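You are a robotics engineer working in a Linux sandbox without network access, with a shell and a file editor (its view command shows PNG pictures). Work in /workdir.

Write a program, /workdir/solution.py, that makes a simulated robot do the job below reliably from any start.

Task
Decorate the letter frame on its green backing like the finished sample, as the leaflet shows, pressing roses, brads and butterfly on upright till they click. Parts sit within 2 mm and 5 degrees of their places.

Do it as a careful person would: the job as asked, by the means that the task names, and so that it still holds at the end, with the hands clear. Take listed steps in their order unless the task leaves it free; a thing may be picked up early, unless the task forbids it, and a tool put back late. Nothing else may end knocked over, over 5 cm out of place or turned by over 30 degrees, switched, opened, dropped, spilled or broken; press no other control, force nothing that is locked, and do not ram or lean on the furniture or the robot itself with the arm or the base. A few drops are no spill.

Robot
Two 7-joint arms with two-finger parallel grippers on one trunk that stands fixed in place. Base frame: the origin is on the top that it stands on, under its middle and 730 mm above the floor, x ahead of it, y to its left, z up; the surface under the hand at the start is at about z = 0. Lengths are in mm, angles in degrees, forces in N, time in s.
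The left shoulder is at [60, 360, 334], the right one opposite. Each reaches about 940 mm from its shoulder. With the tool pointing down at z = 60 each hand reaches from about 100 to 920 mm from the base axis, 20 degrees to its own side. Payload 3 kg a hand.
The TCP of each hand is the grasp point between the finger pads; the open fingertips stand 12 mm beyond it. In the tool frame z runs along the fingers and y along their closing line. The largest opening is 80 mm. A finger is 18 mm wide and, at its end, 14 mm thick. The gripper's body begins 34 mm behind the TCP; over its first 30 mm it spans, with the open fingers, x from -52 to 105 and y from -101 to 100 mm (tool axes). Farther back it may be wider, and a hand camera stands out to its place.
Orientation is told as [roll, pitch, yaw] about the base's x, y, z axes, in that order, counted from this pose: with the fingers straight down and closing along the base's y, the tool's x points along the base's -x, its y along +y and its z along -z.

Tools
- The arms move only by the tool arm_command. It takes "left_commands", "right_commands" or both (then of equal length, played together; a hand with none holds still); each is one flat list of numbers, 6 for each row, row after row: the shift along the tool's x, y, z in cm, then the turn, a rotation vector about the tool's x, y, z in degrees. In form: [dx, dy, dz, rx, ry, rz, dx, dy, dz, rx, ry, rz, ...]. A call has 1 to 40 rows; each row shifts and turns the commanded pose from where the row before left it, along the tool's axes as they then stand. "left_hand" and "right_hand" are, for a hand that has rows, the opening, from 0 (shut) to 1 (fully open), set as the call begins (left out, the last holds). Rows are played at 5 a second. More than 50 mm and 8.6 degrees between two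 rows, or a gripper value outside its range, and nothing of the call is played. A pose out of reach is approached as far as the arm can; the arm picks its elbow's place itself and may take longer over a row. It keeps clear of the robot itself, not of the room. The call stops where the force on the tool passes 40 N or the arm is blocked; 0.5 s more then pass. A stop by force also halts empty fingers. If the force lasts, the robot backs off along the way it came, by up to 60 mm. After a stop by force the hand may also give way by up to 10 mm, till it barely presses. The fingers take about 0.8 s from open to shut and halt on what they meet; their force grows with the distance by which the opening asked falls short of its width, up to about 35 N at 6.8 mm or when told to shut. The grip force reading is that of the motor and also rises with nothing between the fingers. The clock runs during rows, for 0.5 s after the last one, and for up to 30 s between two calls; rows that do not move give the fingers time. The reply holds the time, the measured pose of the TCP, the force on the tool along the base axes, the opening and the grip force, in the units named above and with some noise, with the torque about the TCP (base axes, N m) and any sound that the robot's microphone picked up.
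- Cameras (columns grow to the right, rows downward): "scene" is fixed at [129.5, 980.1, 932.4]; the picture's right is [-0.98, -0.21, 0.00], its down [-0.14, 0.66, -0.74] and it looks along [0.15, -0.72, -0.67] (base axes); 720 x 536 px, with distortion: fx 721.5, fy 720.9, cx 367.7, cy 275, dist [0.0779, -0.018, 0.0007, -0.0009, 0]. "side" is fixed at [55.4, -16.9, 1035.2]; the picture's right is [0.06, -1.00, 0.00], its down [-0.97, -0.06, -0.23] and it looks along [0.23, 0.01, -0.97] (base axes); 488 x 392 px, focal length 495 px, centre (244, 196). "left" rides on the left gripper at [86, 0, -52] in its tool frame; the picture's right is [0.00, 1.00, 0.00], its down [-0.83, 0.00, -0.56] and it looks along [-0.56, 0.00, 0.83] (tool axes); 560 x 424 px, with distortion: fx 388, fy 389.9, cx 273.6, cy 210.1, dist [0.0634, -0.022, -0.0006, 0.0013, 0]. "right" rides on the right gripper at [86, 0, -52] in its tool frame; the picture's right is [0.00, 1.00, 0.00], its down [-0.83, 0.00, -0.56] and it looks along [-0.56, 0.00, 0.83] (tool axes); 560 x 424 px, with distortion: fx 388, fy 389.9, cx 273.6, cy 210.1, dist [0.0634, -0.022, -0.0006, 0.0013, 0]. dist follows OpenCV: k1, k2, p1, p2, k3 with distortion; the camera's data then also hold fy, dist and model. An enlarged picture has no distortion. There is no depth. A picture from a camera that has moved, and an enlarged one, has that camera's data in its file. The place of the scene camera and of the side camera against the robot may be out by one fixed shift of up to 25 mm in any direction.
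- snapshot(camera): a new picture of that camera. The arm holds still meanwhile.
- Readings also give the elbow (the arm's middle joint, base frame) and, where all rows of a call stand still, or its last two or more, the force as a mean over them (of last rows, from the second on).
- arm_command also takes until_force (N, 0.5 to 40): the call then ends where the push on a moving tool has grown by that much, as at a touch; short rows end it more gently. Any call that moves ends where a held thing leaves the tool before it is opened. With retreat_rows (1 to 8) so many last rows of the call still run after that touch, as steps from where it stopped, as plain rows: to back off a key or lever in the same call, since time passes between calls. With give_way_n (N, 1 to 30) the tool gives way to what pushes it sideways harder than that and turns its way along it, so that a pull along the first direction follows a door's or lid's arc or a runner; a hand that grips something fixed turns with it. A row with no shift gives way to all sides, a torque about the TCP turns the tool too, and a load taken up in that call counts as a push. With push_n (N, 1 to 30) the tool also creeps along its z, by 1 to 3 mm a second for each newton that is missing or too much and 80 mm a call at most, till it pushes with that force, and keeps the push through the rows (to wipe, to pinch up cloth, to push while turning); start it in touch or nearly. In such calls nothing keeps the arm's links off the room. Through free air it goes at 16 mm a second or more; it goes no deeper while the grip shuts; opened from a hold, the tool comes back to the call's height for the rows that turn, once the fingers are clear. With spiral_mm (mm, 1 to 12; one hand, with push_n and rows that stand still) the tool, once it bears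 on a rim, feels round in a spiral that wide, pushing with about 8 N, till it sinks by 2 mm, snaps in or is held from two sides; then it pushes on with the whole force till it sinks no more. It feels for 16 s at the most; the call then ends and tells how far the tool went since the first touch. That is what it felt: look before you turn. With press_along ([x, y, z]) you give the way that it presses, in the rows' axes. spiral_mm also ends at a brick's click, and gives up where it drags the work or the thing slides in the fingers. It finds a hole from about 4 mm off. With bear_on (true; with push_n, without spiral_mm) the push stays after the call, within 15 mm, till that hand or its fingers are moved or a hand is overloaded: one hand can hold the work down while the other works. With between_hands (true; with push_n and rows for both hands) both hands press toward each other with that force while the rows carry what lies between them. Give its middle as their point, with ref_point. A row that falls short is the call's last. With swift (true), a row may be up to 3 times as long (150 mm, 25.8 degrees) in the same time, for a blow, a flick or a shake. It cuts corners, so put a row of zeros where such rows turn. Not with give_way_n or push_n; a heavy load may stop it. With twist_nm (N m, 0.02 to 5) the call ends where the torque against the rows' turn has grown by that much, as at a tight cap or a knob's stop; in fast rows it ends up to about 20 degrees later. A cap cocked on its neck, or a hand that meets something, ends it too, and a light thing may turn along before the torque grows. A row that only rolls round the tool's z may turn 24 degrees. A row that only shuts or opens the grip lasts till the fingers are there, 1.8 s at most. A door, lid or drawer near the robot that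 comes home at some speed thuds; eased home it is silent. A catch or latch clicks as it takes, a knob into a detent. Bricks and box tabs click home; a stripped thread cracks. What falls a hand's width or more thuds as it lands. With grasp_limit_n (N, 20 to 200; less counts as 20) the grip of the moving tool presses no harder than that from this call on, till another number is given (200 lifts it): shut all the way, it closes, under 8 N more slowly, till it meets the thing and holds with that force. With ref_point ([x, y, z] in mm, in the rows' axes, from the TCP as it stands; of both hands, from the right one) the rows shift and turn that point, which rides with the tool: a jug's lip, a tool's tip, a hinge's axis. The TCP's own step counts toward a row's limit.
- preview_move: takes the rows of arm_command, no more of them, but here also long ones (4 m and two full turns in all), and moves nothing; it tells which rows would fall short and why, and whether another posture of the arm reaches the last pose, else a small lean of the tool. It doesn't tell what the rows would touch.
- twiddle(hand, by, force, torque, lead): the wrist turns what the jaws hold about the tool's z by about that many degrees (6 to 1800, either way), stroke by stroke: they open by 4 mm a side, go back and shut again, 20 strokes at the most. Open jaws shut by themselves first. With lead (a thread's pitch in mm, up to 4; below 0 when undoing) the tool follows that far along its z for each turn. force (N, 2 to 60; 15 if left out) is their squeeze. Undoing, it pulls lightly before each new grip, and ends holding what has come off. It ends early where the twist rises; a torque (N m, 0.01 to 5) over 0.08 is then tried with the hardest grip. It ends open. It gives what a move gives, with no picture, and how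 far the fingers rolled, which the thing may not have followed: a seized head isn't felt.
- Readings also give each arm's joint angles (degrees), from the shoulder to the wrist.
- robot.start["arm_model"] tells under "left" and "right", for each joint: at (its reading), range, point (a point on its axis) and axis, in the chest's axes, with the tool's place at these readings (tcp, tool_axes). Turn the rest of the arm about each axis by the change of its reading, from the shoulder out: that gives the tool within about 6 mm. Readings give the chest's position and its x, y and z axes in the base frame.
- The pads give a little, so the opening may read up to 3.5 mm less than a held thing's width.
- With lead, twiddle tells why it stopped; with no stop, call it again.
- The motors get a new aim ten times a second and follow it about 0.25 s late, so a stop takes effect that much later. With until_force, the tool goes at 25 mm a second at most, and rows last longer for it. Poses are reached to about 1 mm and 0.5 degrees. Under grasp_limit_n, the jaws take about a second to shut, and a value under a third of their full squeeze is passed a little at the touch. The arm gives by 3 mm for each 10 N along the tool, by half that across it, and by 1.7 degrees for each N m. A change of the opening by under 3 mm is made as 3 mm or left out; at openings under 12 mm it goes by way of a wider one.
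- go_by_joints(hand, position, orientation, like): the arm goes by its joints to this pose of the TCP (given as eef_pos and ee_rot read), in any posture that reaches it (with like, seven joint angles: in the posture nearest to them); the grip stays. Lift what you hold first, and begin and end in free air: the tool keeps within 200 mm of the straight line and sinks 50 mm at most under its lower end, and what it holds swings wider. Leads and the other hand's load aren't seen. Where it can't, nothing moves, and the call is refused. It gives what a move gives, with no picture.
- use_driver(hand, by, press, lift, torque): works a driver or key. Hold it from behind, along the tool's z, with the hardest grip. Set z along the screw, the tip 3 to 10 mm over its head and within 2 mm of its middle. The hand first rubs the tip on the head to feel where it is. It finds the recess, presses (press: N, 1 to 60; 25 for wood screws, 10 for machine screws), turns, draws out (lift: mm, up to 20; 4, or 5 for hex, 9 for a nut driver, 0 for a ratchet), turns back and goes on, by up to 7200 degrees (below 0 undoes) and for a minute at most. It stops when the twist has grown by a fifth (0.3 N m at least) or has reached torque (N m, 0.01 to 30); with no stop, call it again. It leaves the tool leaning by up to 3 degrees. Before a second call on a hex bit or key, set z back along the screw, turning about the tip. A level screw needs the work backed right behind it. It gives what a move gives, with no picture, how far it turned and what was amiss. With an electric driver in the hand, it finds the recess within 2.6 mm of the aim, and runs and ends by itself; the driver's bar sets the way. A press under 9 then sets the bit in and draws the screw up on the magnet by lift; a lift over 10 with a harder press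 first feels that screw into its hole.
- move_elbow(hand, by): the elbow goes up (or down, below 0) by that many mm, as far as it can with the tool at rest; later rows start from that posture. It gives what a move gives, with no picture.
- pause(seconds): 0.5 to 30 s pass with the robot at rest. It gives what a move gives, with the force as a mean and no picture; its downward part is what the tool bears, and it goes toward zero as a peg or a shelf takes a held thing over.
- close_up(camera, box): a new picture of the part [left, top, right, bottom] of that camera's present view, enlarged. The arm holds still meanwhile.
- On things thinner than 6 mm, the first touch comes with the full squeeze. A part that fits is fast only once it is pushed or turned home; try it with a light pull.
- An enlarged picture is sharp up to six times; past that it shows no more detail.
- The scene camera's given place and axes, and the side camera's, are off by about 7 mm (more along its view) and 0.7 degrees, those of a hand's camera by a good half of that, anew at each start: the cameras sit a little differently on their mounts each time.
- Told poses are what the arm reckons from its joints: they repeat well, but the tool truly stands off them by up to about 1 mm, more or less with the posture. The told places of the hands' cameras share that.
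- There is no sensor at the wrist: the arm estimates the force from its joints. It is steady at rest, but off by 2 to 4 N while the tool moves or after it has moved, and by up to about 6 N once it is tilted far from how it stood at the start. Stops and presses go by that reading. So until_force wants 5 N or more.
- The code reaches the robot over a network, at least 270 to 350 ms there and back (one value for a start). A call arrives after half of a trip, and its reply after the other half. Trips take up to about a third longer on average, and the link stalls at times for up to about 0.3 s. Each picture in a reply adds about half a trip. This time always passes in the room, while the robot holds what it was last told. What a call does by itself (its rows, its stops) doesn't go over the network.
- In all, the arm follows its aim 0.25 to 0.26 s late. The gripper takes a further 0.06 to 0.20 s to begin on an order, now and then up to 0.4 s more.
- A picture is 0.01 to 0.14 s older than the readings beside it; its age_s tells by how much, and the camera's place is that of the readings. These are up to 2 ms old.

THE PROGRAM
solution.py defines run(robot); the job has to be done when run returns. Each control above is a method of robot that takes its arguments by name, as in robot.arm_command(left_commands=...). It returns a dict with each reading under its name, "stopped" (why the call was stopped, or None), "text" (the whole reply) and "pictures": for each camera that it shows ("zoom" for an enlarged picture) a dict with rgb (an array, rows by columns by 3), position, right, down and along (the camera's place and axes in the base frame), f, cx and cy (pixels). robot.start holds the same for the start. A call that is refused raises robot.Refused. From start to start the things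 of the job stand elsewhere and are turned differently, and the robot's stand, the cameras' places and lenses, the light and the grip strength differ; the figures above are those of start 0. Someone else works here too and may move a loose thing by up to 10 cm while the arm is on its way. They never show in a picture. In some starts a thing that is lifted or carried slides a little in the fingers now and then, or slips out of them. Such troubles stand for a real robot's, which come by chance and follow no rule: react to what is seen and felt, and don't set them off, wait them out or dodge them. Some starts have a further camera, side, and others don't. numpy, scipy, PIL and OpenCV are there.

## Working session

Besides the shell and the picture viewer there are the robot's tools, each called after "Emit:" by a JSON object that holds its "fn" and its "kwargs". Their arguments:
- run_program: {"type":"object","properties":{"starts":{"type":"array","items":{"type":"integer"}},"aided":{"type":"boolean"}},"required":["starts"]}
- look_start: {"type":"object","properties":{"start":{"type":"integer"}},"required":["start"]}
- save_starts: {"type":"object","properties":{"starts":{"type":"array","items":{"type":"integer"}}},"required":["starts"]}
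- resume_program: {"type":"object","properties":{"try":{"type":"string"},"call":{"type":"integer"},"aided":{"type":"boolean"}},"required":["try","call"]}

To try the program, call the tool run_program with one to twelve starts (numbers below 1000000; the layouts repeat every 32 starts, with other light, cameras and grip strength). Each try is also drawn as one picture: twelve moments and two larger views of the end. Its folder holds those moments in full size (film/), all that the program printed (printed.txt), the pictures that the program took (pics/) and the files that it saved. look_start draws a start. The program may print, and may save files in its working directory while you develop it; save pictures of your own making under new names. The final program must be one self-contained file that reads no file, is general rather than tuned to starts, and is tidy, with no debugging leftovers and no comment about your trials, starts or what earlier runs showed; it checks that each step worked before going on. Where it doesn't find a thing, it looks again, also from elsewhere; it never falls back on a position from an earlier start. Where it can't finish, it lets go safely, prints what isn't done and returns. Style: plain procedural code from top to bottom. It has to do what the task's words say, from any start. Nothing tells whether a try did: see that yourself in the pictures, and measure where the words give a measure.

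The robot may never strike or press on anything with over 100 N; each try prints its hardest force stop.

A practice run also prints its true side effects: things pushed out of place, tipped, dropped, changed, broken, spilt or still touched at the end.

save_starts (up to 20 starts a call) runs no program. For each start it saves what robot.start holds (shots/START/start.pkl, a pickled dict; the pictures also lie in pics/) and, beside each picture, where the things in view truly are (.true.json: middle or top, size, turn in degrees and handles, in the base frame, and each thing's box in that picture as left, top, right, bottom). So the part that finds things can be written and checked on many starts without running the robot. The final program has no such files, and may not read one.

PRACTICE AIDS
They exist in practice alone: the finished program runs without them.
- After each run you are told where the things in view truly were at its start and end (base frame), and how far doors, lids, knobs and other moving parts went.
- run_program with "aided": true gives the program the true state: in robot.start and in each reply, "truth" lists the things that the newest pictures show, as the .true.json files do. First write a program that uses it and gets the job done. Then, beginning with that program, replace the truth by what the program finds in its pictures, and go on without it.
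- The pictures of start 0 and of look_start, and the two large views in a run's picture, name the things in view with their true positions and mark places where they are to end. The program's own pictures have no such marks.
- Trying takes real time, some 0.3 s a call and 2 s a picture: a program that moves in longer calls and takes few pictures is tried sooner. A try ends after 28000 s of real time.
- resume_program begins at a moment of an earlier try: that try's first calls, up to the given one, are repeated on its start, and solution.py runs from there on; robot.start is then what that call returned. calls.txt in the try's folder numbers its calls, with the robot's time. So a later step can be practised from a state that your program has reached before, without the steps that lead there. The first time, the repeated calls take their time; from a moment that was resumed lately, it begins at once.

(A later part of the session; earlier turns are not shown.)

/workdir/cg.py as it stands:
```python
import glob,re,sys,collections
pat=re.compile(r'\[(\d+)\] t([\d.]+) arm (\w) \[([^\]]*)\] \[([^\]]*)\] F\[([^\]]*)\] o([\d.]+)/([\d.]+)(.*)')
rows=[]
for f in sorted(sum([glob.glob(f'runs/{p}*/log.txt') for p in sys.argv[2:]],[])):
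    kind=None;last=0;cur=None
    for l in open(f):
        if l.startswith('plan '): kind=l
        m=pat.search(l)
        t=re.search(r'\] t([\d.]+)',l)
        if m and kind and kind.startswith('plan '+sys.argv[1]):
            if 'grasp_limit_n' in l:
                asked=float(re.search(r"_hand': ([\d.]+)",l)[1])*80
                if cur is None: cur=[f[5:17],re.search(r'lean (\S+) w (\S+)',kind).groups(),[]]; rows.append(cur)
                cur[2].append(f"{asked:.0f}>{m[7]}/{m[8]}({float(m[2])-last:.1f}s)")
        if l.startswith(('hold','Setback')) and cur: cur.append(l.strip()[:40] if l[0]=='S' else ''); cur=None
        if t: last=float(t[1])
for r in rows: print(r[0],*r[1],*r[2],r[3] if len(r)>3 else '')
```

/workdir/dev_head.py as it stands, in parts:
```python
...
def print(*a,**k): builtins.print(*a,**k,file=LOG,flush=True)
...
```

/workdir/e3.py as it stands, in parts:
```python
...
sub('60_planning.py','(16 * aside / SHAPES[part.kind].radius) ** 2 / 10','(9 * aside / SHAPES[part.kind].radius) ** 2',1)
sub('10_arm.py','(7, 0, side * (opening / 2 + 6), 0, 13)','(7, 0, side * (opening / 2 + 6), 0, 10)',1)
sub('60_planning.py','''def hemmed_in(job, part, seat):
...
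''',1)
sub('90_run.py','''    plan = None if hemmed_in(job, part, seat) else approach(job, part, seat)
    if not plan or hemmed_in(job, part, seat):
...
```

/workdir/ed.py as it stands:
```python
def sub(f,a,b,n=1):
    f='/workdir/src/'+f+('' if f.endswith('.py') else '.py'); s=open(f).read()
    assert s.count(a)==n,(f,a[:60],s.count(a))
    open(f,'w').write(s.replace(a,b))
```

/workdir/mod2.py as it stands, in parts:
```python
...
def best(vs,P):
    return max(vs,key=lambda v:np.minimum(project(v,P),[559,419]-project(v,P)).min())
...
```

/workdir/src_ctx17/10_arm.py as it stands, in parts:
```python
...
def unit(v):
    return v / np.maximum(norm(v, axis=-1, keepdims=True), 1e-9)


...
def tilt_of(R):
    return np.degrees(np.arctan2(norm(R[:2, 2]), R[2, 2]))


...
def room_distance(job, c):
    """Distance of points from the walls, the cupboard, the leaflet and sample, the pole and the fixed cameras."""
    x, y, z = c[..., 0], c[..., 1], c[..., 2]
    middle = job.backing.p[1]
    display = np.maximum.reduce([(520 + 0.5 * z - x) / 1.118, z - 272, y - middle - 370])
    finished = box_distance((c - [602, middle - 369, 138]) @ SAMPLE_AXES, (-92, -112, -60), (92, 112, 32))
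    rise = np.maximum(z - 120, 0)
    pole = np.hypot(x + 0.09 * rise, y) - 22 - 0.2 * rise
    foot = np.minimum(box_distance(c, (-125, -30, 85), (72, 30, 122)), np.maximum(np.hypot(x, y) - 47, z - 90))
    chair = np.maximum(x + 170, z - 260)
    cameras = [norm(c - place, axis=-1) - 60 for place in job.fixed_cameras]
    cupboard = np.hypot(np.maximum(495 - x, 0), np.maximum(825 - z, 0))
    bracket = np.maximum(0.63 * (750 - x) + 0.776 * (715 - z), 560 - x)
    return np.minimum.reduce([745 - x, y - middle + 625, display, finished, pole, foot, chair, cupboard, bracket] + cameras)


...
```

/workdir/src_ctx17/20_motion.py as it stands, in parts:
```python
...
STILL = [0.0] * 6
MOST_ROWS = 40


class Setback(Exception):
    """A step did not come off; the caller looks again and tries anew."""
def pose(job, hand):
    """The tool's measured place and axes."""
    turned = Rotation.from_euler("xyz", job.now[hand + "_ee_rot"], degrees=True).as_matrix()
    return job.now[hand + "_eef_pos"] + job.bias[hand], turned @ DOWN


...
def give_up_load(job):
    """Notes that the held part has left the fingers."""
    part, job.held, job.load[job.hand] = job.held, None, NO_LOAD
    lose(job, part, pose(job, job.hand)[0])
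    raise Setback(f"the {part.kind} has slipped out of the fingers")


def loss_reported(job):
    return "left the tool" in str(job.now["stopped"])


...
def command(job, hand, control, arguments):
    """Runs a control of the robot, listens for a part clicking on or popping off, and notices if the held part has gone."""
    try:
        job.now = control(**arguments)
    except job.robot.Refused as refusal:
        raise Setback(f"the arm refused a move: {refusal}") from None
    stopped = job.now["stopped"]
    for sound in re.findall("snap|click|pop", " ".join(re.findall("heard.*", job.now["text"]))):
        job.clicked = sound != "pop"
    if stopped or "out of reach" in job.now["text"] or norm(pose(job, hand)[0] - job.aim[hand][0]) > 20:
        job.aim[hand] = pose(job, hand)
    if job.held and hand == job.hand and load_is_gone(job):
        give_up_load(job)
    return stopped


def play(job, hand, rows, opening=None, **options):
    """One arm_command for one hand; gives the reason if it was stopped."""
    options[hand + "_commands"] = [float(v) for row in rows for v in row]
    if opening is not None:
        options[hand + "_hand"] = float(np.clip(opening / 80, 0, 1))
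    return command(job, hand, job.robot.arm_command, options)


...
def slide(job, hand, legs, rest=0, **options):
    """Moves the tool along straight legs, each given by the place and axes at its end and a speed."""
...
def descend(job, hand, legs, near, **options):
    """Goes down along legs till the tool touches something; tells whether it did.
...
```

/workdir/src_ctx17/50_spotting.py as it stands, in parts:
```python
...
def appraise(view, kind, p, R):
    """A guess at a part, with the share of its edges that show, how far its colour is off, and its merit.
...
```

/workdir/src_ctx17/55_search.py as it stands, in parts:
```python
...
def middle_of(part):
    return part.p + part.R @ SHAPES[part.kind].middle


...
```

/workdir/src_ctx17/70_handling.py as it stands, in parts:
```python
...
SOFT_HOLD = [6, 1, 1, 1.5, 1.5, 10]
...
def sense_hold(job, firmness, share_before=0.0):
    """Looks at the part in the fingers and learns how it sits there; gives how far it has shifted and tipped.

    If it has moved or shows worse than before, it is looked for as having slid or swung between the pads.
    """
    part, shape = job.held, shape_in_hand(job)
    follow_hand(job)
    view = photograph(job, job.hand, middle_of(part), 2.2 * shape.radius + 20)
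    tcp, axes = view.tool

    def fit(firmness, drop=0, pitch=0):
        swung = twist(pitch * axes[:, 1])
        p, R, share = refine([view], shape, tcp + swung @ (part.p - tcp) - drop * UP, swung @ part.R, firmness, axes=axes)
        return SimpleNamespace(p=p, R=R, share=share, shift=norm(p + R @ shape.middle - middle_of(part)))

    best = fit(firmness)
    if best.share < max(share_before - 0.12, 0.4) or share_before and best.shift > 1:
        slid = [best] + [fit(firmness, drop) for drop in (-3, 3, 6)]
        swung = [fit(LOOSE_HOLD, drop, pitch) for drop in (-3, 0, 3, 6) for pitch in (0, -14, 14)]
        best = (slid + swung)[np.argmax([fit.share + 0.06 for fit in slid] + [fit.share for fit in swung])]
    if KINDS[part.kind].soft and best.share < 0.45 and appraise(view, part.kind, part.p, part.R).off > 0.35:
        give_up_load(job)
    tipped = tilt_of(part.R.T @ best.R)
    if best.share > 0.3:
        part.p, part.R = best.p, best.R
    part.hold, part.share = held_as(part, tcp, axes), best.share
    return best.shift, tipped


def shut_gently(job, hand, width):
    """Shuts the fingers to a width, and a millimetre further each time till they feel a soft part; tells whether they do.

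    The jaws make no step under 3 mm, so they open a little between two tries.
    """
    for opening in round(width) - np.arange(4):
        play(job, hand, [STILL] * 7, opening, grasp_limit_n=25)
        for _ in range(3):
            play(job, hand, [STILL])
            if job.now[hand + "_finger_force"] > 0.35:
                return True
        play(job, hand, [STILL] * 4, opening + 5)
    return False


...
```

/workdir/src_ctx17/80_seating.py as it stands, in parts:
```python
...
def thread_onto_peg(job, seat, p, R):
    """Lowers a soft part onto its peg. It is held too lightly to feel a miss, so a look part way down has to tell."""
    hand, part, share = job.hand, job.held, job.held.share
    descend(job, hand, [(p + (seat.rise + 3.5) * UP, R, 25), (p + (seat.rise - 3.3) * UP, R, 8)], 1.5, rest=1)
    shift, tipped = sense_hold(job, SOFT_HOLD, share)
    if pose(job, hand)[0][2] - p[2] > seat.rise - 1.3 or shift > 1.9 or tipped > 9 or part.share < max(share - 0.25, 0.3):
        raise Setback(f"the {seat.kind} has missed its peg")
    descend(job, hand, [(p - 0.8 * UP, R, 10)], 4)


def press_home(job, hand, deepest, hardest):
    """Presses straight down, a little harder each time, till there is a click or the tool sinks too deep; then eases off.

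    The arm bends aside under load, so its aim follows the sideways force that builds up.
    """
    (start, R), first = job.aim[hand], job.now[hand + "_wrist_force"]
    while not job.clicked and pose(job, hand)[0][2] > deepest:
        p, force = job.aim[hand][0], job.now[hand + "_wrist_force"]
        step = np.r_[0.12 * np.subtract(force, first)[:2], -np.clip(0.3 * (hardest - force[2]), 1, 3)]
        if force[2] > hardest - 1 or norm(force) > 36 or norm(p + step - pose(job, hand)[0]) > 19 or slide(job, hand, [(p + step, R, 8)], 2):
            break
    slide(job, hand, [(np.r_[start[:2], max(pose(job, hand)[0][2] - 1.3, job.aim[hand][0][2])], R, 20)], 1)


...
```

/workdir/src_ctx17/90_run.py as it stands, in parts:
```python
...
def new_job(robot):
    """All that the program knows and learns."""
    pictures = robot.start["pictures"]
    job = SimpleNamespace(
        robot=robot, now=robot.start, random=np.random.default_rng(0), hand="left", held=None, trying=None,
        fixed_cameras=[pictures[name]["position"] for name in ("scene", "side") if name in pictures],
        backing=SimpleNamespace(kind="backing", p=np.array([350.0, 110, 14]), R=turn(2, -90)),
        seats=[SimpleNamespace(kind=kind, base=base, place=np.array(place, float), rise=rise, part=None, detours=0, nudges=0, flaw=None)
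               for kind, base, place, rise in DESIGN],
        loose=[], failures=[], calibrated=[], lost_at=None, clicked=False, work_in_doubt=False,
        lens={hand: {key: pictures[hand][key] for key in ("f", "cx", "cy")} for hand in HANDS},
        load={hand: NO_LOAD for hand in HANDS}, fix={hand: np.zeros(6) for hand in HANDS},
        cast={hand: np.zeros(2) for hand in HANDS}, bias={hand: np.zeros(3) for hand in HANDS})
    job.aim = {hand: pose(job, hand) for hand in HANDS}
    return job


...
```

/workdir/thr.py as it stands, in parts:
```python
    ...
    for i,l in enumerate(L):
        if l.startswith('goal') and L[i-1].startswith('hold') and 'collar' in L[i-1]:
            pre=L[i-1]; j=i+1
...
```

View /tmp/m.png

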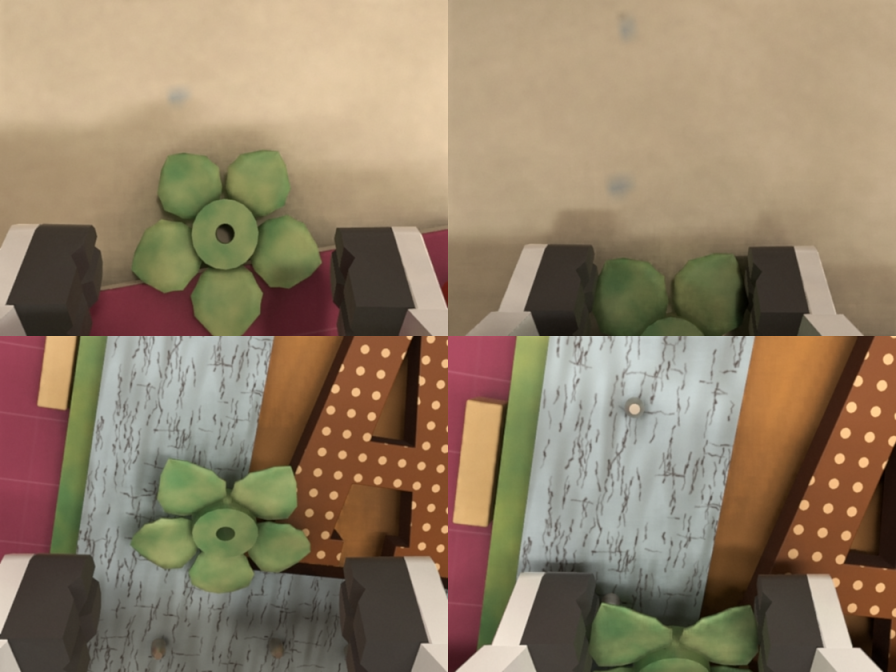

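```bash
cd /workdir && cat > cg2.py <<'EOF'
import glob,re,sys
pat=re.compile(r'\[(\d+)\] t([\d.]+) arm (\w) \[([^\]]*)\] \[([^\]]*)\] F\[([^\]]*)\] o([\d.]+)/([\d.]+)(.*)')
for f in sorted(sum([glob.glob(f'runs/{p}*/log.txt') for p in sys.argv[2:]],[])):
    kind=None;cur=None;prev=''
    for l in open(f):
        if l.startswith('plan '): kind=l
        m=pat.search(l)
        if m and kind and kind.startswith('plan '+sys.argv[1]):
            a=re.search(r"_hand': ([\d.]+)",l)
            if 'grasp_limit_n' in l and cur is None: cur=[f[5:17],*re.search(r'lean (\S+) w (\S+)',kind).groups(),'from',prev]
            if cur: cur.append((f"{'!' if 'grasp_l' in l else '^'}{float(a[1])*80:.0f}>" if a else '')+f"{m[7]}/{m[8]}")
        if m: prev=m[7]
        if l.startswith(('hold','Setback')) and cur:
            if sum(c.startswith('!') for c in cur)>1: print(*cur,l.strip().split('shift')[-1][:44])
            cur=None
EOF
python3 cg2.py collar 039 040 042 044; python3 cg2.py cream 039 040 042 044; python3 cg.py cream 039 040 042 044 | awk '{print $2,$3,$4}' | tr '\n' ';'
```

```text
039_start289 52 48.9 from 58.2 !48>49.1/0.0 49.1/0.1 49.1/0.1 49.1/0.1 ^53>53.2/0.1 !47>45.4/1.4 45.4/2.0  [1.32,-0.18,-0.44] turn [-0.1,0.5,-0.2] s0.
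039_start289 -1 48.9 from 58.2 !48>49.1/0.1 49.1/0.0 49.1/0.2 49.1/0.1 ^53>53.2/0.1 !47>47.5/0.0 47.5/0.1 47.5/0.1 47.5/0.2 ^52>52.4/0.0 !46>44.3/1.6 44.3/1.8  [0.02,-0.09,0.38] turn [0.1,-0.1,-0.1] s0.8
039_start289 45 36.5 from 46.0 !36>37.1/0.0 37.1/0.0 37.1/0.1 37.1/0.0 ^41>41.0/0.0 !35>35.2/1.0 35.2/0.7  [0.52,0.34,-0.19] turn [-4.0,7.1,-2.9] s0.7
039_start293 0 48.9 from 58.1 !48>48.8/0.1 48.8/0.0 48.8/0.0 48.8/0.1 ^53>53.1/0.1 !47>45.5/1.6 45.5/2.0  [0.02,-0.08,0.24] turn [0.2,-0.6,0.1] s0.77
039_start294 52 48.9 from 57.8 !48>48.2/0.1 48.2/0.1 48.2/0.0 48.2/0.0 ^53>53.2/0.0 !47>45.5/2.4 45.5/2.7  [1.29,0.13,-0.73] turn [-0.4,-0.7,-0.6] s0.
039_start295 0 48.9 from 57.8 !48>48.8/0.1 48.8/0.1 48.8/0.1 48.8/0.0 ^53>52.8/0.1 !47>46.7/0.1 46.7/0.1 46.7/0.0 46.7/0.0 ^52>51.8/0.1 !46>45.8/0.0 45.8/0.1 45.8/0.0 45.8/0.1 ^51>50.9/0.1 !45>44.8/0.1 44.8/0.1 44.8/0.0 44.8/0.0 ^50>49.8/0.0 Setback: the fingers did not close on the co
039_start295 0 48.9 from 57.8 !48>48.3/0.1 48.3/0.0 48.3/0.0 48.3/0.1 ^53>53.3/0.1 !47>47.0/0.3 47.0/0.7  [-0.03,-0.5,-1.48] turn [0.2,0.5,-0.1] s0.6
039_start295 14 48.9 from 58.2 !48>49.3/0.0 49.3/0.1 49.3/0.0 49.3/0.0 ^53>53.3/0.0 !47>45.3/1.9 45.3/1.5  [1.62,-0.13,-0.63] turn [-0.9,-2.2,-1.5] s0
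039_start303 0 48.9 from 57.9 !48>49.2/0.0 49.2/0.0 49.2/0.1 49.2/0.0 ^53>53.1/0.1 !47>46.8/0.1 46.8/0.0 46.8/0.1 46.8/0.1 ^52>51.9/0.0 !46>45.9/0.0 45.9/0.1 45.9/0.0 45.9/0.2 ^51>51.0/0.0 !45>45.0/0.1 45.0/1.1  [0.07,0.12,0.62] turn [0.0,-0.6,0.0] s0.80 
039_start303 0 48.9 from 57.9 !48>49.2/0.1 49.2/0.1 49.2/0.1 49.2/0.0 ^53>53.1/0.0 !47>47.1/0.0 47.1/0.1 47.1/0.2 47.1/0.1 ^52>52.2/0.1 !46>44.4/2.7 44.4/2.6  [-0.0,-0.12,0.13] turn [0.5,-0.1,0.0] s0.69
039_start305 43 48.9 from 58.0 !48>47.2/0.2 47.2/0.1 47.2/0.1 47.2/0.3 ^53>53.1/0.1 !47>47.2/0.3 47.2/0.3 47.2/0.3 47.2/0.0 ^52>52.2/0.1 !46>45.4/2.5 45.4/2.0  [0.17,0.29,-0.48] turn [1.4,-1.8,-0.2] s0.8
040_start325 0 48.9 from 58.4 !48>48.8/0.1 48.8/0.0 48.8/0.0 48.8/0.1 ^53>52.8/0.1 !47>47.2/0.6 47.2/0.4  [0.05,0.11,0.31] turn [-0.0,-0.6,0.0] s0.81
040_start327 0 48.9 from 58.5 !48>49.0/0.1 49.0/0.0 49.0/0.1 49.0/0.0 ^53>53.0/0.1 !47>47.3/0.7 47.3/0.2 47.3/0.5  [0.03,-0.1,0.29] turn [0.1,-0.6,0.1] s0.83 
040_start342 0 48.9 from 57.9 !48>48.0/0.2 48.0/0.2 48.0/0.0 48.0/0.0 ^53>53.0/0.0 !47>47.2/0.6 47.2/1.0  [0.01,-0.04,-0.18] turn [-0.0,-0.4,-0.0] s0
042_start362 50 48.9 from 58.1 !48>48.3/0.1 48.3/0.0 48.3/0.1 48.3/0.1 ^53>53.2/0.0 !47>45.5/1.7 45.5/1.9  [1.27,-0.07,-0.36] turn [0.2,-1.0,-0.1] s0.
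042_start365 0 48.9 from 58.1 !48>49.1/0.0 49.1/0.1 49.1/0.2 49.1/0.1 ^53>53.0/0.0 !47>47.2/0.1 47.2/0.0 47.2/0.0 47.2/0.1 ^52>52.3/0.0 !46>46.0/0.1 46.0/0.0 46.0/0.1 46.0/0.3 ^51>51.1/0.1 !45>43.3/2.6 43.3/2.4  [0.03,-0.18,-0.3] turn [-0.0,-0.2,-0.1] s0.
042_start367 0 48.9 from 57.3 !48>49.3/0.0 49.3/0.1 49.3/0.1 49.3/0.0 ^53>53.4/0.2 !47>47.4/0.1 47.4/0.2 47.4/0.0 47.4/0.0 ^52>52.2/0.1 !46>46.4/0.0 46.4/0.0 46.4/0.1 46.4/0.1 ^51>51.2/0.1 !45>43.5/1.9 43.5/2.3  [-0.02,-0.18,-0.26] turn [-0.0,-0.1,-0.1] s
042_start377 52 48.9 from 57.8 !48>49.8/0.0 49.8/0.1 49.8/0.1 49.8/0.0 ^53>52.7/0.1 !47>46.8/0.8 46.8/0.5  [1.09,0.25,-0.23] turn [-0.1,0.2,0.0] s0.88
042_start381 0 48.9 from 57.5 !48>49.6/0.1 49.6/0.1 49.6/0.0 49.6/0.1 ^53>52.6/0.0 !47>46.9/1.0 47.0/0.6  [0.02,0.04,0.05] turn [0.2,-0.4,0.0] s0.82 
044_start392 29 48.9 from 59.0 !48>48.0/0.2 48.0/0.2 48.0/0.2 48.0/0.0 ^53>53.2/0.1 !47>47.2/0.1 47.2/0.1 47.2/0.0 47.2/0.1 ^52>52.0/0.0 !46>46.0/0.1 46.0/0.2 46.0/0.0 46.0/0.0 ^51>51.2/0.0 !45>45.2/0.1 45.2/0.0 45.2/0.1 45.2/0.1 ^50>50.0/0.2 Setback: the fingers did not close on the co
044_start392 43 48.9 from 59.2 !48>48.2/0.1 48.2/0.0 48.2/0.0 48.2/0.0 ^53>53.2/0.1 !47>47.2/0.1 47.2/0.1 47.2/0.2 47.2/0.1 ^52>52.2/0.1 !46>46.4/0.7 46.4/0.2 46.4/0.2 46.4/0.8  [1.03,-0.52,-1.23] turn [0.3,1.7,1.0] s0.73
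044_start392 0 48.9 from 59.4 !48>49.2/0.0 49.2/0.0 49.2/0.1 49.2/0.0 ^53>53.2/0.1 !47>45.8/2.3 45.8/2.7  [0.05,0.04,0.5] turn [-0.1,-0.5,-0.0] s0.79
040_start340 25 40.9 from 49.6 !38>38.1/0.0 38.1/0.0 38.1/0.0 38.1/0.1 ^43>43.1/0.1 !37>37.0/0.1 37.0/0.0 37.0/0.1 37.0/0.0 ^42>42.0/0.0 !36>37.0/0.2 35.6/0.5  [1.64,-0.8,-0.75] turn [2.9,-1.3,6.1] s0.57
040_start348 25 39.4 from 46.7 !37>36.8/0.1 36.8/0.1 36.8/0.0 36.8/0.1 ^42>41.9/0.0 !36>35.8/0.4 35.8/0.6  [1.9,0.32,-1.11] turn [-0.6,-1.8,-4.3] s0.5
0 35.8 33>32.5/0.8(1.8s);25 35.8 33>31.3/2.2(1.3s);0 35.8 33>25.6/9.7(1.4s);45 35.8 33>32.9/0.6(1.9s);25 35.8 33>33.1/1.2(1.9s);0 35.8 33>33.1/0.2(2.0s);0 35.8 33>32.9/1.0(1.7s);0 35.8 33>33.2/2.4(2.0s);52 35.8 33>32.5/1.4(1.6s);0 35.8 33>33.7/1.8(2.5s);52 35.8 33>33.4/1.4(2.5s);0 35.8 33>32.8/1.3(1.8s);0 35.8 33>25.7/9.6(1.6s);0 35.8 33>33.2/2.4(2.6s);0 35.8 33>32.8/0.2(1.7s);25 35.8 33>33.0/0.6(2.0s);0 35.8 33>33.3/1.1(2.4s);0 35.8 33>31.9/1.2(1.6s);52 35.8 33>31.6/2.2(2.4s);0 35.8 33>33.5/3.5(2.6s);0 35.8 33>32.4/2.3(3.0s);0 35.8 33>33.0/2.3(1.5s);52 35.8 33>33.8/3.3(2.6s);0 35.8 33>34.2/3.0(2.4s);0 35.8 33>31.9/2.8(1.5s);52 35.8 33>33.2/2.2(2.8s);0 35.8 33>31.5/2.7(1.7s);25 40.9 38>38.1/0.0(2.7s);0 35.8 33>31.9/2.9(2.6s);0 35.8 33>33.8/2.8(2.6s);0 35.8 33>33.6/2.6(2.7s);25 39.4 37>36.8/0.1(2.5s);0 35.8 33>33.3/2.5(2.7s);0 35.8 33>34.2/3.3(2.5s);52 35.8 33>33.4/1.0(2.6s);0 35.8 33>34.1/3.3(2.5s);0 35.8 33>33.3/1.1(2.7s);25 35.8 33>32.9/0.8(1.7s);0 35.8 33>32.2/2.3(2.9s);0 35.8 33>33.3/3.2(2.8s);0 35.8 33>33.1/1.4(2.5s);25 35.8 33>33.3/0.5(1.8s);0 35.8 33>33.6/2.1(2.7s);0 35.8 33>33.6/3.8(2.5s);0 35.8 33>34.0/3.5(2.6s);0 35.8 33>33.8/2.9(2.4s);0 35.8 33>33.4/3.3(2.4s);0 35.8 33>33.7/2.3(2.7s);0 35.8 33>33.5/1.8(2.7s);52 35.8 33>33.3/0.6(2.6s);0 35.8 33>33.8/2.1(2.4s);52 35.8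 33>33.2/2.0(2.7s);0 35.8 33>33.0/1.4(1.5s);52 35.8 33>33.6/1.9(2.5s);0 35.8 33>33.4/2.2(2.6s);-1 35.8 33>34.6/6.7(2.7s);
```

```bash
cd /workdir && P=runs/043_start392/pics; python3 montage.py /tmp/m.png 3 0.6 $P/395_zoom.png $P/443_zoom.png $P/532_zoom.png $P/486_zoom.png $P/488_zoom.png $P/490_zoom.png; sed -n 88,145p src/60_planning.py; sed -n 234,245p src/60_planning.py
```

```text
def usual_grips(job, part):
    """The grips that suit a kind of part, with the tool square to it or leaning, and tilted with it or level."""
    spec, flat = KINDS[part.kind], tilt_of(part.R) <= 13
    if spec.waist and not flat:
        yield from grips_on_tipped(job, part)
        if tilt_of(part.R) > 30:
            return
    for (u, v, angle, width), flip, lean in product(spec.grips, (-90, 90), LEANS):
        for axes in [part.R] if flat else [part.R, levelled(part.R)]:
            R, square = axes @ tool_axes(angle + flip, lean), lean == 0 and flat
            level = spec.tips[1] if square else spec.tips[0]
            low_side = width / 2 * abs(R[:, 1] @ part.R[:, 2])
            p = part.p + part.R @ (u, v, level) - lowest_edge(R, lean) - low_side * UP
            places = [p + shift * R[:, 0] for shift in ((0, 4, -4) if square and spec.waist else (0,))]
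            yield raised(job, places, R, width, spec.tips[2] - level, 3.0 * (axes is not part.R), square)


def pinch(points, places, R):
    """How the pads meet a part's points when they shut at each of these places.

    Gives the middle and the width along the closing line, how far inside the pads' rims they bear, and how far askew.
    """
    q = np.float32(points @ R) - np.float32(places @ R)[:, None]
    inside, rows = np.minimum(9 - abs(q[..., 0]), 11 - abs(q[..., 2] - 1)), np.arange(len(q))
    ends, bites, spots = [], [], []
    for side in (-1, 1):
        outward = np.where(inside > -1, side * q[..., 1], -99)
        ends.append(outward.max(1))
        bearing = inside - 10 * np.maximum(ends[-1][:, None] - outward - 0.6, 0)
        bites.append(bearing.max(1))
        spots.append(q[rows, bearing.argmax(1), ::2])
    width = ends[0] + ends[1]
    return (ends[1] - ends[0]) / 2, width, np.minimum(*bites), norm(spots[0] - spots[1], axis=1) / np.maximum(width, 1)


def grips_by_form(job, part):
    """Grips worked out from a flat part's outline, for when it lies so that the usual ones are hard to get.

    One across the part's widest span is less liked, as the part may twist out of it.
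    """
    shape = SHAPES[part.kind]
    points = shape.walls @ part.R.T + part.p
    floor = np.r_[middle_of(part)[:2], points[:, 2].min() + 0.8]
    rolls, heights = ((0, -4, 4, -8, 8), (0, 4)) if tilt_of(part.R) > 3 else ((0,), (0,))
    for yaw, lean, roll, height in product(range(0, 360, 10), LEANS, rolls, heights):
        R = turn(2, yaw) @ turn(0, roll) @ tool_axes(0, lean)
        places = floor + height * UP + np.outer(np.arange(-shape.radius, shape.radius, 2), turn(2, yaw)[:, 0]) - lowest_edge(R, lean)
        middles, widths, bites, skews = pinch(points, places, R)
        for index in np.flatnonzero((bites > 2) & (skews < 0.3) & (widths > 8) & (widths < 68))[::1 if lean > 40 else 3]:
            p = places[index] + middles[index] * R[:, 1]
            p += UP * lift_for(job, p, R, widths[index])
            (middle,), (width,), (bite,), (skew,) = pinch(points, p[None], R)
            if bite > 1.2 and skew < 0.3 and abs(width - widths[index]) < 1.5:
                off_middle = norm(((middle_of(part) - p - lowest_edge(R, lean)) @ R)[::2]) * (0.6 if KINDS[part.kind].soft else 0.15)
                cost = 7 + 6 * max(4 - bite, 0) ** 1.5 + 20 * skew + off_middle + 10 * (part_gap(points, p, R, width + 4, width + 9) < 1)
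                cost += (6 + 30 * skew) * (width > 1.55 * shape.radius)
                yield SimpleNamespace(p=p + middle * R[:, 1], R=R, width=float(width), square=False, cost=cost)

def best_plan(job, part, seat, liked=None, liking=0.0):
    """The best plan with a usual grip or, if that is a poor one, with a grip by the part's form."""
    plans = [cheapest_plan(job, part, seat, usual_grips(job, part), liked, liking)]
    if not KINDS[part.kind].waist and part.kind != "frame" and plans[0].cost > 22 - liking:
        plans.append(cheapest_plan(job, part, seat, grips_by_form(job, part), liked, liking))
    best = min(plans, key=cost_of)
    if best.cost >= HOPELESS:
        lose(job, part, part.p)
        raise Setback(f"there is no way to grip the {part.kind}")
    return best
```

View /tmp/m.png

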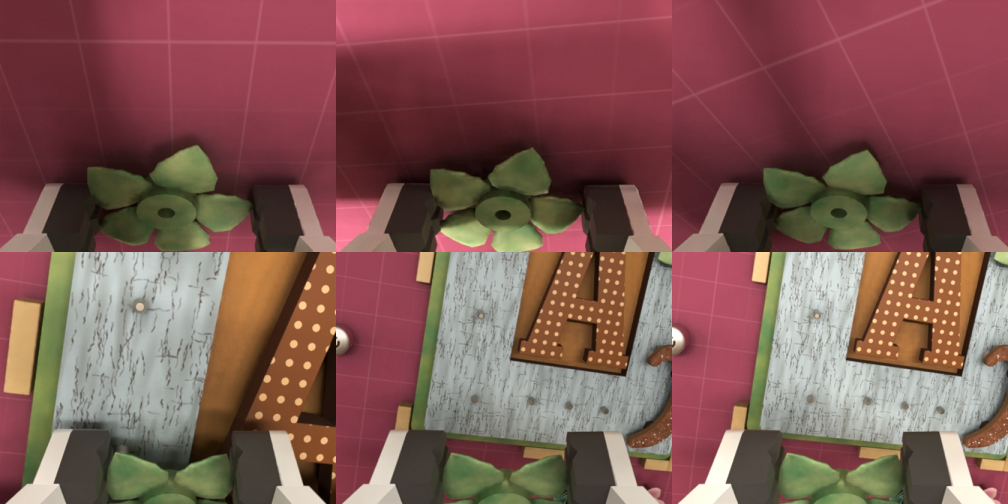

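```bash
cd /workdir && cp -r src src_ctx18a && python3 - <<'EOF'
from ed import sub
sub('10_arm.py','''the leaflet and sample, the pole and the fixed cameras."""''','''the leaflet and sample, the pole and the chair."""''')
sub('10_arm.py','''    cameras = [norm(c - place, axis=-1) - 60 for place in job.fixed_cameras]
''','')
sub('10_arm.py','''chair, cupboard, bracket] + cameras)''','''chair, cupboard, bracket])''')
sub('90_run.py','''        fixed_cameras=[pictures[name]["position"] for name in ("scene", "side") if name in pictures],
''','')
sub('20_motion.py','''MOST_ROWS = 40
''','''MOST_ROWS = 40
MOST_GIVE = 27.0
''')
sub('20_motion.py','''job.aim[hand][0]) > 20:''','''job.aim[hand][0]) > MOST_GIVE:''')
sub('80_seating.py','''        if force[2] > hardest - 1 or norm(force) > 36 or norm(p + step - pose(job, hand)[0]) > 19 or slide(job, hand, [(p + step, R, 8)], 2):
            break''','''        at_limit = force[2] > hardest - 1 or norm(force) > 37 or norm(p + step - pose(job, hand)[0]) > MOST_GIVE - 1
        if at_limit or slide(job, hand, [(p + step, R, 8)], 2):
            break''')
EOF
grep -n "fixed_cameras" src/* *.py | grep -v "^solution\|^final_v1" | cut -c1-80
cat > solution.py <<'EOF'
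def run(robot):
    print(robot.start['text'])
    for c in ('left','right'): robot.snapshot(camera=c)
EOF
```

```text
an3.py:11:    job=SimpleNamespace(backing=(np.array([354,yb_of(s),14]),np.eye(3)
rj.py:4:    job=SimpleNamespace(backing=SimpleNamespace(kind='backing',p=d['back
sol_dev020.py:157:    cameras = [norm(c - place, axis=-1) - 60 for place in job.
sol_dev020.py:1762:        fixed_cameras=[pictures[name]["position"] for name in
sol_dev030.py:158:    cameras = [norm(c - place, axis=-1) - 60 for place in job.
sol_dev030.py:1825:        fixed_cameras=[pictures[name]["position"] for name in
t11.py:19:job=SimpleNamespace(backing=SimpleNamespace(p=np.array([350,-4.5,14]))
t60.py:4:job=SimpleNamespace(backing=SimpleNamespace(p=np.array([351,-206,14.]))
t60.py:9:job.fixed_cameras=[np.array([-45.6,424.6,713.1])]
t7.py:6:    job=SimpleNamespace(backing=SimpleNamespace(kind='backing',p=np.arra
```

Emit:
{"fn": "resume_program", "kwargs": {"try": "043_start392", "call": 433}}

```text
start 392: the program ran to its end; ended at 756 s after 2 calls; force stops 0; side effects: lf leaves1 is still touched; picture: runs/048_start392/film.png
truly, at the start (base frame, mm): crackled frame middle [173.0, 158.0, 15.0], turned 95.0 degrees; dotted letter middle [418.0, -370.0, 13.0], turned -98.0 degrees; curled swirl middle [444.0, -489.0, 11.0], turned -42.0 degrees; long swirl middle [196.0, -532.0, 11.0], turned -89.0 degrees; leaf collar middle [316.0, -418.0, 10.0], turned -119.0 degrees; leaf collar middle [167.0, -164.0, 9.0], turned 70.0 degrees; cream frame rose middle [292.0, -501.0, 16.0], turned 35.0 degrees; pink frame rose middle [203.0, -280.0, 16.0], turned 160.0 degrees; teal frame rose middle [317.0, -321.0, 15.0], turned -89.0 degrees; teal frame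 rose middle [204.0, -228.0, 15.0], turned 2.0 degrees; teal frame rose middle [174.0, -470.0, 15.0], turned 86.0 degrees; bronze butterfly middle [223.0, -47.0, 13.0], turned -116.0 degrees; brass letter brad middle [191.0, -107.0, 12.0], turned 106.0 degrees; steel letter brad middle [293.0, -66.0, 12.0], turned -33.0 degrees; steel letter brad middle [234.0, 33.0, 12.0], turned -44.0 degrees; pearl brad middle [159.0, -44.0, 8.0], turned -3.0 degrees
truly, at the end (base frame, mm): crackled frame middle [350.0, -206.0, 25.0], turned -90.0 degrees; dotted letter middle [353.0, -206.0, 21.0], turned -90.0 degrees; curled swirl middle [421.0, -144.0, 27.0], turned -90.0 degrees; long swirl middle [290.0, -269.0, 27.0], turned -91.0 degrees; leaf collar middle [388.0, -266.0, 26.0], turned -162.0 degrees; leaf collar middle [325.0, -144.0, 27.0], turned 52.0 degrees; cream frame rose middle [292.0, -501.0, 16.0], turned 35.0 degrees; pink frame rose middle [203.0, -280.0, 16.0], turned 160.0 degrees; teal frame rose middle [317.0, -321.0, 15.0], turned -89.0 degrees; teal frame rose middle [204.0, -228.0, 15.0], turned 2.0 degrees; teal frame rose middle [174.0, -470.0, 15.0], turned 86.0 degrees; bronze butterfly middle [432.0, -206.0, 29.0], turned -90.0 degrees; brass letter brad middle [191.0, -107.0, 12.0], turned 106.0 degrees; steel letter brad middle [293.0, -66.0, 12.0], turned -33.0 degrees; steel letter brad middle [234.0, 33.0, 12.0], turned -44.0 degrees; pearl brad middle [159.0, -44.0, 8.0], turned -3.0 degrees
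t: 754.9
left_eef_pos: [326.4, -158.0, 47.6]
left_ee_rot: [8.6, 24.8, -166.4]
left_wrist_force: [0.9, 0.0, -2.5]
left_mean force: [0.99, -0.05, -2.57]
left_ft_torque: [-0.16, -0.3, 0.14]
left_opening: 35.2
left_finger_force: 0.1
left_joint angles: [64.2, 32.4, -0.9, 121.2, -62.6, 24.0, -47.3]
left_elbow: [165.0, 146.0, 557.1]
right_eef_pos: [341.9, -359.8, 608.4]
right_ee_rot: [-0.1, 0.0, 0.1]
right_wrist_force: [-1.3, 0.9, 0.0]
right_mean force: [-1.31, 0.76, -0.24]
right_ft_torque: [-0.15, -0.31, 0.01]
right_opening: 52.0
right_finger_force: 0.0
right_joint angles: [0.0, -41.9, 0.1, 114.9, 0.0, 107.0, 0.0]
right_elbow: [-89.2, -360.0, 624.0]
left joints allow a turn about the tool's z of: [160.0, -230.0]
chest position: [-0.1, 0.1, 333.9]
chest axes: [[1.0, 0.0, 0.0], [0.0, 1.0, 0.0], [0.0, 0.0, 1.0]]
```

```bash
cd /workdir; grep -n "def view_of" -A22 src/30_pictures.py | cut -c1-170; sed "s/'collar' in/'cream' in/" thr.py > /tmp/thr2.py; python3 /tmp/thr2.py 039 040 042 044 | head -14; grep -n "sense_hold" src/*
```

```text
8:def view_of(picture, fix, cast, tcp, opening):
9-    """A picture with its camera's corrected place, the slopes of its colours and what the fingers hide."""
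10-    R = twist(twist_of(np.array([picture[k] for k in ("right", "down", "along")], float).T @ CAMERA_AXES))
11-    view = SimpleNamespace(rgb=picture["rgb"], f=picture["f"], centre=np.array([picture["cx"], picture["cy"]]),
12-                           tool=(tcp, R), opening=opening, cast=cast, directions=None)
13-    view.tones = cv2.GaussianBlur(np.log(view.rgb.astype(np.float32) + 20), (0, 0), 0.9)
14-    view.slopes = [cv2.Sobel(view.tones, -1, dx, 1 - dx, scale=1 / 8) for dx in (1, 0)]
15-    view.grain = 0.008 + 1.5 * np.median(norm(view.slopes[0], axis=2))
16-    correct(view, fix)
17-    view.hidden = np.zeros(view.rgb.shape[:2], np.uint8)
18-    for side in (-1, 1):
19-        for inner, outer, back, front in FINGER_BLOCKS:
20-            block = [(x, side * (opening / 2 + y), z) for x in (-10, 10) for y in (inner, outer) for z in (back, front)]
21-            cv2.fillConvexPoly(view.hidden, cv2.convexHull(project(view, block @ R.T + tcp).astype(np.int32)), 1)
22-    return view
23-
24-
25-def correct(view, fix):
26-    """Applies a camera's mounting error: a shift and a turn, both in its own axes."""
27-    p, R = view.tool
28-    view.position = p + R @ (CAMERA_PLACE + fix[:3] @ CAMERA_AXES)
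29-    view.axes = twist(fix[3:]).T @ CAMERA_AXES @ R.T
30-
src/20_motion.py:54:            sense_hold(job, firm_hold(part), part.share)
src/70_handling.py:150:def sense_hold(job, firmness, share_before=0.0):
src/70_handling.py:216:    sense_hold(job, firm_hold(part) if plan.square else LOOSE_HOLD)
src/70_handling.py:224:        sense_hold(job, SOFT_HOLD, job.held.share)
src/70_handling.py:266:    sense_hold(job, LOOSE_HOLD, part.share)
src/80_seating.py:45:    shift, tipped = sense_hold(job, SOFT_HOLD, share)
src/80_seating.py:100:    if sense_hold(job, firm_hold(part), share)[1] > 7 or part.share < max(share - 0.25, 0.3):Traceback (most recent call last):
  File "/tmp/thr2.py", line 11, in <module>
    goal=eval(l[5:]); mv=re.search(r'arm (\w) (\[[^\]]*\]) (\[[^\]]*\])',L[j-1]); p=np.array(eval(mv[2])); yaw=eval(mv[3])[2]
                                                                                                  ~~^^^
TypeError: 'NoneType' object is not subscriptable
```

```bash
cd /workdir && for f in runs/0{39,40,42,44}_*/log.txt; do awk '/^hold.*cream/{h=1;next_ok=g; if(g){print FILENAME, $0; g=0; p=1; next}} /^goal/{if(h)g=1} /^hold/&&!/cream/{h=0} p{if($0~/Setback/)print "   ",$0; p=0}' $f; done | sed 's/runs.//;s/.log.txt//;s/hold [0-9]* cream rose//;s/ at .*//' | awk '{split($3,a,/[][,]/); if($1~/Setback/ || a[2]^2+a[4]^2>0.3) print}'; cat runs/0{39,40,42,44}_*/log.txt | grep -c "SEAT cream"; cat runs/0{39,40,42,44}_*/log.txt | grep "^Setback" | sort | uniq -c | sort -rn
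```

```text
38
     22 Setback: the collar has missed its peg
      9 Setback: the collar has slipped out of the fingers
      5 Setback: the fingers did not get down to the butterfly
      4 Setback: the letter does not show as it should
      4 Setback: the frame has slipped out of the fingers
      4 Setback: the fingers did not get down to the cream rose
      4 Setback: the butterfly has slipped out of the fingers
      3 Setback: the teal rose has slipped out of the fingers
      3 Setback: the frame does not sit on its pegs
      3 Setback: the fingers did not get down to the pearl
      3 Setback: the fingers did not get down to the long swirl
      2 Setback: there is no way to grip the pearl
      2 Setback: the pearl is not where it was seen
      2 Setback: the pearl has slipped out of the fingers
      2 Setback: the pearl does not show as it should
      2 Setback: the long swirl has slipped out of the fingers
      2 Setback: the frame does not show as it should
      2 Setback: the fingers did not close on the collar as they should
      2 Setback: the collar does not show as it should
      2 Setback: the brass brad has slipped out of the fingers
      2 Setback: the arm did not get to its place
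      1 Setback: there is no way to grip the curled swirl
      1 Setback: there is no settled way to grip the pearl
      1 Setback: the steel brad is not where it was seen
      1 Setback: the steel brad does not sit on its pegs
      1 Setback: the pink rose has slipped out of the fingers
      1 Setback: the pearl has slid in the fingers
      1 Setback: the letter is not where it was seen
      1 Setback: the letter has slipped out of the fingers
      1 Setback: the fingers did not get down to the steel brad
      1 Setback: the fingers did not get down to the frame
      1 Setback: the fingers did not close on the teal rose as they should
      1 Setback: the fingers did not close on the letter as they should
      1 Setback: the fingers did not close on the frame as they should
      1 Setback: the fingers did not close on the curled swirl as they should
      1 Setback: the fingers did not close on the butterfly as they should
      1 Setback: the curled swirl has slipped out of the fingers
      1 Setback: the curled swirl does not show as it should
      1 Setback: the cream rose does not sit on its pegs
      1 Setback: the collar is not where it was seen
      1 Setback: the butterfly is not where it was seen
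      1 Setback: the butterfly does not show as it should
```

```bash
cd /workdir && python3 - <<'EOF'
from ed import sub
sub('70_handling.py','''def sense_hold(job, firmness, share_before=0.0):
    """Looks at the part in the fingers and learns how it sits there; gives how far it has shifted and tipped.
''','''def fingers_feel(job, hand):
    """Whether the fingers feel a soft part. Its force is so small that it shows only in some readings."""
    for _ in range(3):
        play(job, hand, [STILL])
        if job.now[hand + "_finger_force"] > 0.35:
            return True
    return False


def sense_hold(job, firmness, share_before=0.0):
    """Looks at the part in the fingers and learns how it sits there; gives how far it seems lifted and tipped.
''')
sub('70_handling.py','''        return SimpleNamespace(p=p, R=R, share=share, shift=norm(p + R @ shape.middle - middle_of(part)))
''','''        return SimpleNamespace(p=p, R=R, share=share, shift=p + R @ shape.middle - middle_of(part))
''')
sub('70_handling.py','''share_before and best.shift > 1:''','''share_before and norm(best.shift) > 1:''')
sub('70_handling.py','''    if KINDS[part.kind].soft and best.share < 0.45 and appraise(view, part.kind, part.p, part.R).off > 0.35:
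        give_up_load(job)
    tipped = tilt_of(part.R.T @ best.R)
''','''    unseen = KINDS[part.kind].soft and best.share < 0.45 and appraise(view, part.kind, part.p, part.R).off > 0.35
    if unseen and (loss_reported(job) or not fingers_feel(job, job.hand)):
        give_up_load(job)
    sight = unit(middle_of(part) - view.position)
    across = UP - sight[2] * sight
    lifted, tipped = best.shift @ across / across[2], tilt_of(part.R.T @ best.R)
''')
sub('70_handling.py','''    return best.shift, tipped
''','''    return lifted, tipped
''')
sub('70_handling.py','''        for _ in range(3):
            play(job, hand, [STILL])
            if job.now[hand + "_finger_force"] > 0.35:
                return True
        play(job, hand, [STILL] * 4, opening + 5)''','''        if fingers_feel(job, hand):
            return True
        play(job, hand, [STILL] * 4, opening + 5)''')
sub('80_seating.py','''    """Lowers a soft part onto its peg. It is held too lightly to feel a miss, so a look part way down has to tell."""
    hand, part, share = job.hand, job.held, job.held.share
    descend(job, hand, [(p + (seat.rise + 3.5) * UP, R, 25), (p + (seat.rise - 3.3) * UP, R, 8)], 1.5, rest=1)
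    shift, tipped = sense_hold(job, SOFT_HOLD, share)
    if pose(job, hand)[0][2] - p[2] > seat.rise - 1.3 or shift > 1.9 or tipped > 9 or part.share < max(share - 0.25, 0.3):
        raise Setback(f"the {seat.kind} has missed its peg")
''','''    """Lowers a soft part onto its peg. It is held too lightly to feel a miss, so looks on the way down have to tell.

    A peg that misses pushes the part up in the fingers; one that only grazes the hole stirs it, and it goes on step by step.
    """
    hand, part, share = job.hand, job.held, job.held.share
    legs = [(p + (seat.rise + 3.5) * UP, R, 25)]
    for height in np.arange(seat.rise - 3.3, 1, -3):
        descend(job, hand, legs + [(p + height * UP, R, 8)], 1.5, rest=1)
        legs, (lifted, tipped) = [], sense_hold(job, SOFT_HOLD, part.share)
        if pose(job, hand)[0][2] - p[2] > height + 2 or abs(lifted) > 1.7 or tipped > 12 or part.share < max(share - 0.25, 0.3):
            raise Setback(f"the {seat.kind} has missed its peg")
        if abs(lifted) < 0.4 and tipped < 2.5:
            break
''')
EOF
sed -n '/^def sense_hold/,/^def shut_gently/p' src/70_handling.py; cat dev_force.py; cat mkresume.py
```

```text
def sense_hold(job, firmness, share_before=0.0):
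    """Looks at the part in the fingers and learns how it sits there; gives how far it seems lifted and tipped.

    If it has moved or shows worse than before, it is looked for as having slid or swung between the pads.
    """
    part, shape = job.held, shape_in_hand(job)
    follow_hand(job)
    view = photograph(job, job.hand, middle_of(part), 2.2 * shape.radius + 20)
    tcp, axes = view.tool

    def fit(firmness, drop=0, pitch=0):
        swung = twist(pitch * axes[:, 1])
        p, R, share = refine([view], shape, tcp + swung @ (part.p - tcp) - drop * UP, swung @ part.R, firmness, axes=axes)
        return SimpleNamespace(p=p, R=R, share=share, shift=p + R @ shape.middle - middle_of(part))

    best = fit(firmness)
    if best.share < max(share_before - 0.12, 0.4) or share_before and norm(best.shift) > 1:
        slid = [best] + [fit(firmness, drop) for drop in (-3, 3, 6)]
        swung = [fit(LOOSE_HOLD, drop, pitch) for drop in (-3, 0, 3, 6) for pitch in (0, -14, 14)]
        best = (slid + swung)[np.argmax([fit.share + 0.06 for fit in slid] + [fit.share for fit in swung])]
    unseen = KINDS[part.kind].soft and best.share < 0.45 and appraise(view, part.kind, part.p, part.R).off > 0.35
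    if unseen and (loss_reported(job) or not fingers_feel(job, job.hand)):
        give_up_load(job)
    sight = unit(middle_of(part) - view.position)
    across = UP - sight[2] * sight
    lifted, tipped = best.shift @ across / across[2], tilt_of(part.R.T @ best.R)
    if best.share > 0.3:
        part.p, part.R = best.p, best.R
    part.hold, part.share = held_as(part, tcp, axes), best.share
    return lifted, tipped


def shut_gently(job, hand, width):
_seat_pose=seat_pose; DEV.skew=None
def seat_pose(job,seat):
    p,R=_seat_pose(job,seat)
    return (p,R@turn(2,DEV.sign*7.5)) if seat is DEV.skew else (p,R)
_fill=fill; DEV.forced=False
def fill(job,seat):
    k=int(abs(job.robot.start['left_eef_pos'][0]*10)); DEV.sign=1-2*(k//2%2)
    if not DEV.forced and seat is job.seats[5+k%2]: DEV.skew=seat; DEV.forced=True; print('FORCED',seat.place,DEV.sign)
    _fill(job,seat); DEV.skew=None
_mis=misplacement
def b_check(job,seat,t):
    def m(job,seat,part):
        r=_mis(job,seat,part); print('CHECK',seat.kind,r1(seat.place,0),r1(r),f'turn {turn_from_seat(job,seat,part):.1f} s{part.share:.2f}'); globals()['misplacement']=_mis; return r
    globals()['misplacement']=m
hook('check_seat',None,b_check)
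DEV.longest=2300
# python3 mkresume.py run seat_index [extra.py]  -> solution.py that resumes there; prints the call number
import sys,pickle,base64,zlib,build
from vw import rundir
def states(r):
    f=open(rundir(r)+'/states.pkl','rb'); L=[]
    while True:
        try: L.append(pickle.load(f))
        except EOFError: return L
def write(blob,body):
    s=build.source()+'\n\n'+open('dev_head.py').read()+f'''
import base64,zlib
def _run(robot):
    job=SimpleNamespace(**pickle.loads(zlib.decompress(base64.b64decode({base64.b64encode(zlib.compress(blob))!r}))),robot=Spy(robot),now=robot.start); DEV.job=job; DEV.longest=9000
    for seat in job.seats: seat.nudges=0
    body(job)
'''+body
    open('solution.py','w').write(s)
if __name__=='__main__':
    k=int(sys.argv[2]); n,i,blob=[s for s in states(sys.argv[1]) if s[1]==k][0]
    last=int(sys.argv[3]) if len(sys.argv)>3 and sys.argv[3].isdigit() else 17
    write(blob,open(sys.argv[3]).read() if len(sys.argv)>3 and not sys.argv[3].isdigit() else f'''
def body(job):
    for seat in job.seats[{k}:{last}]:
        fill(job,seat)
    for hand in HANDS: attempt(park,job,hand)
''')
    print('call',n)
```

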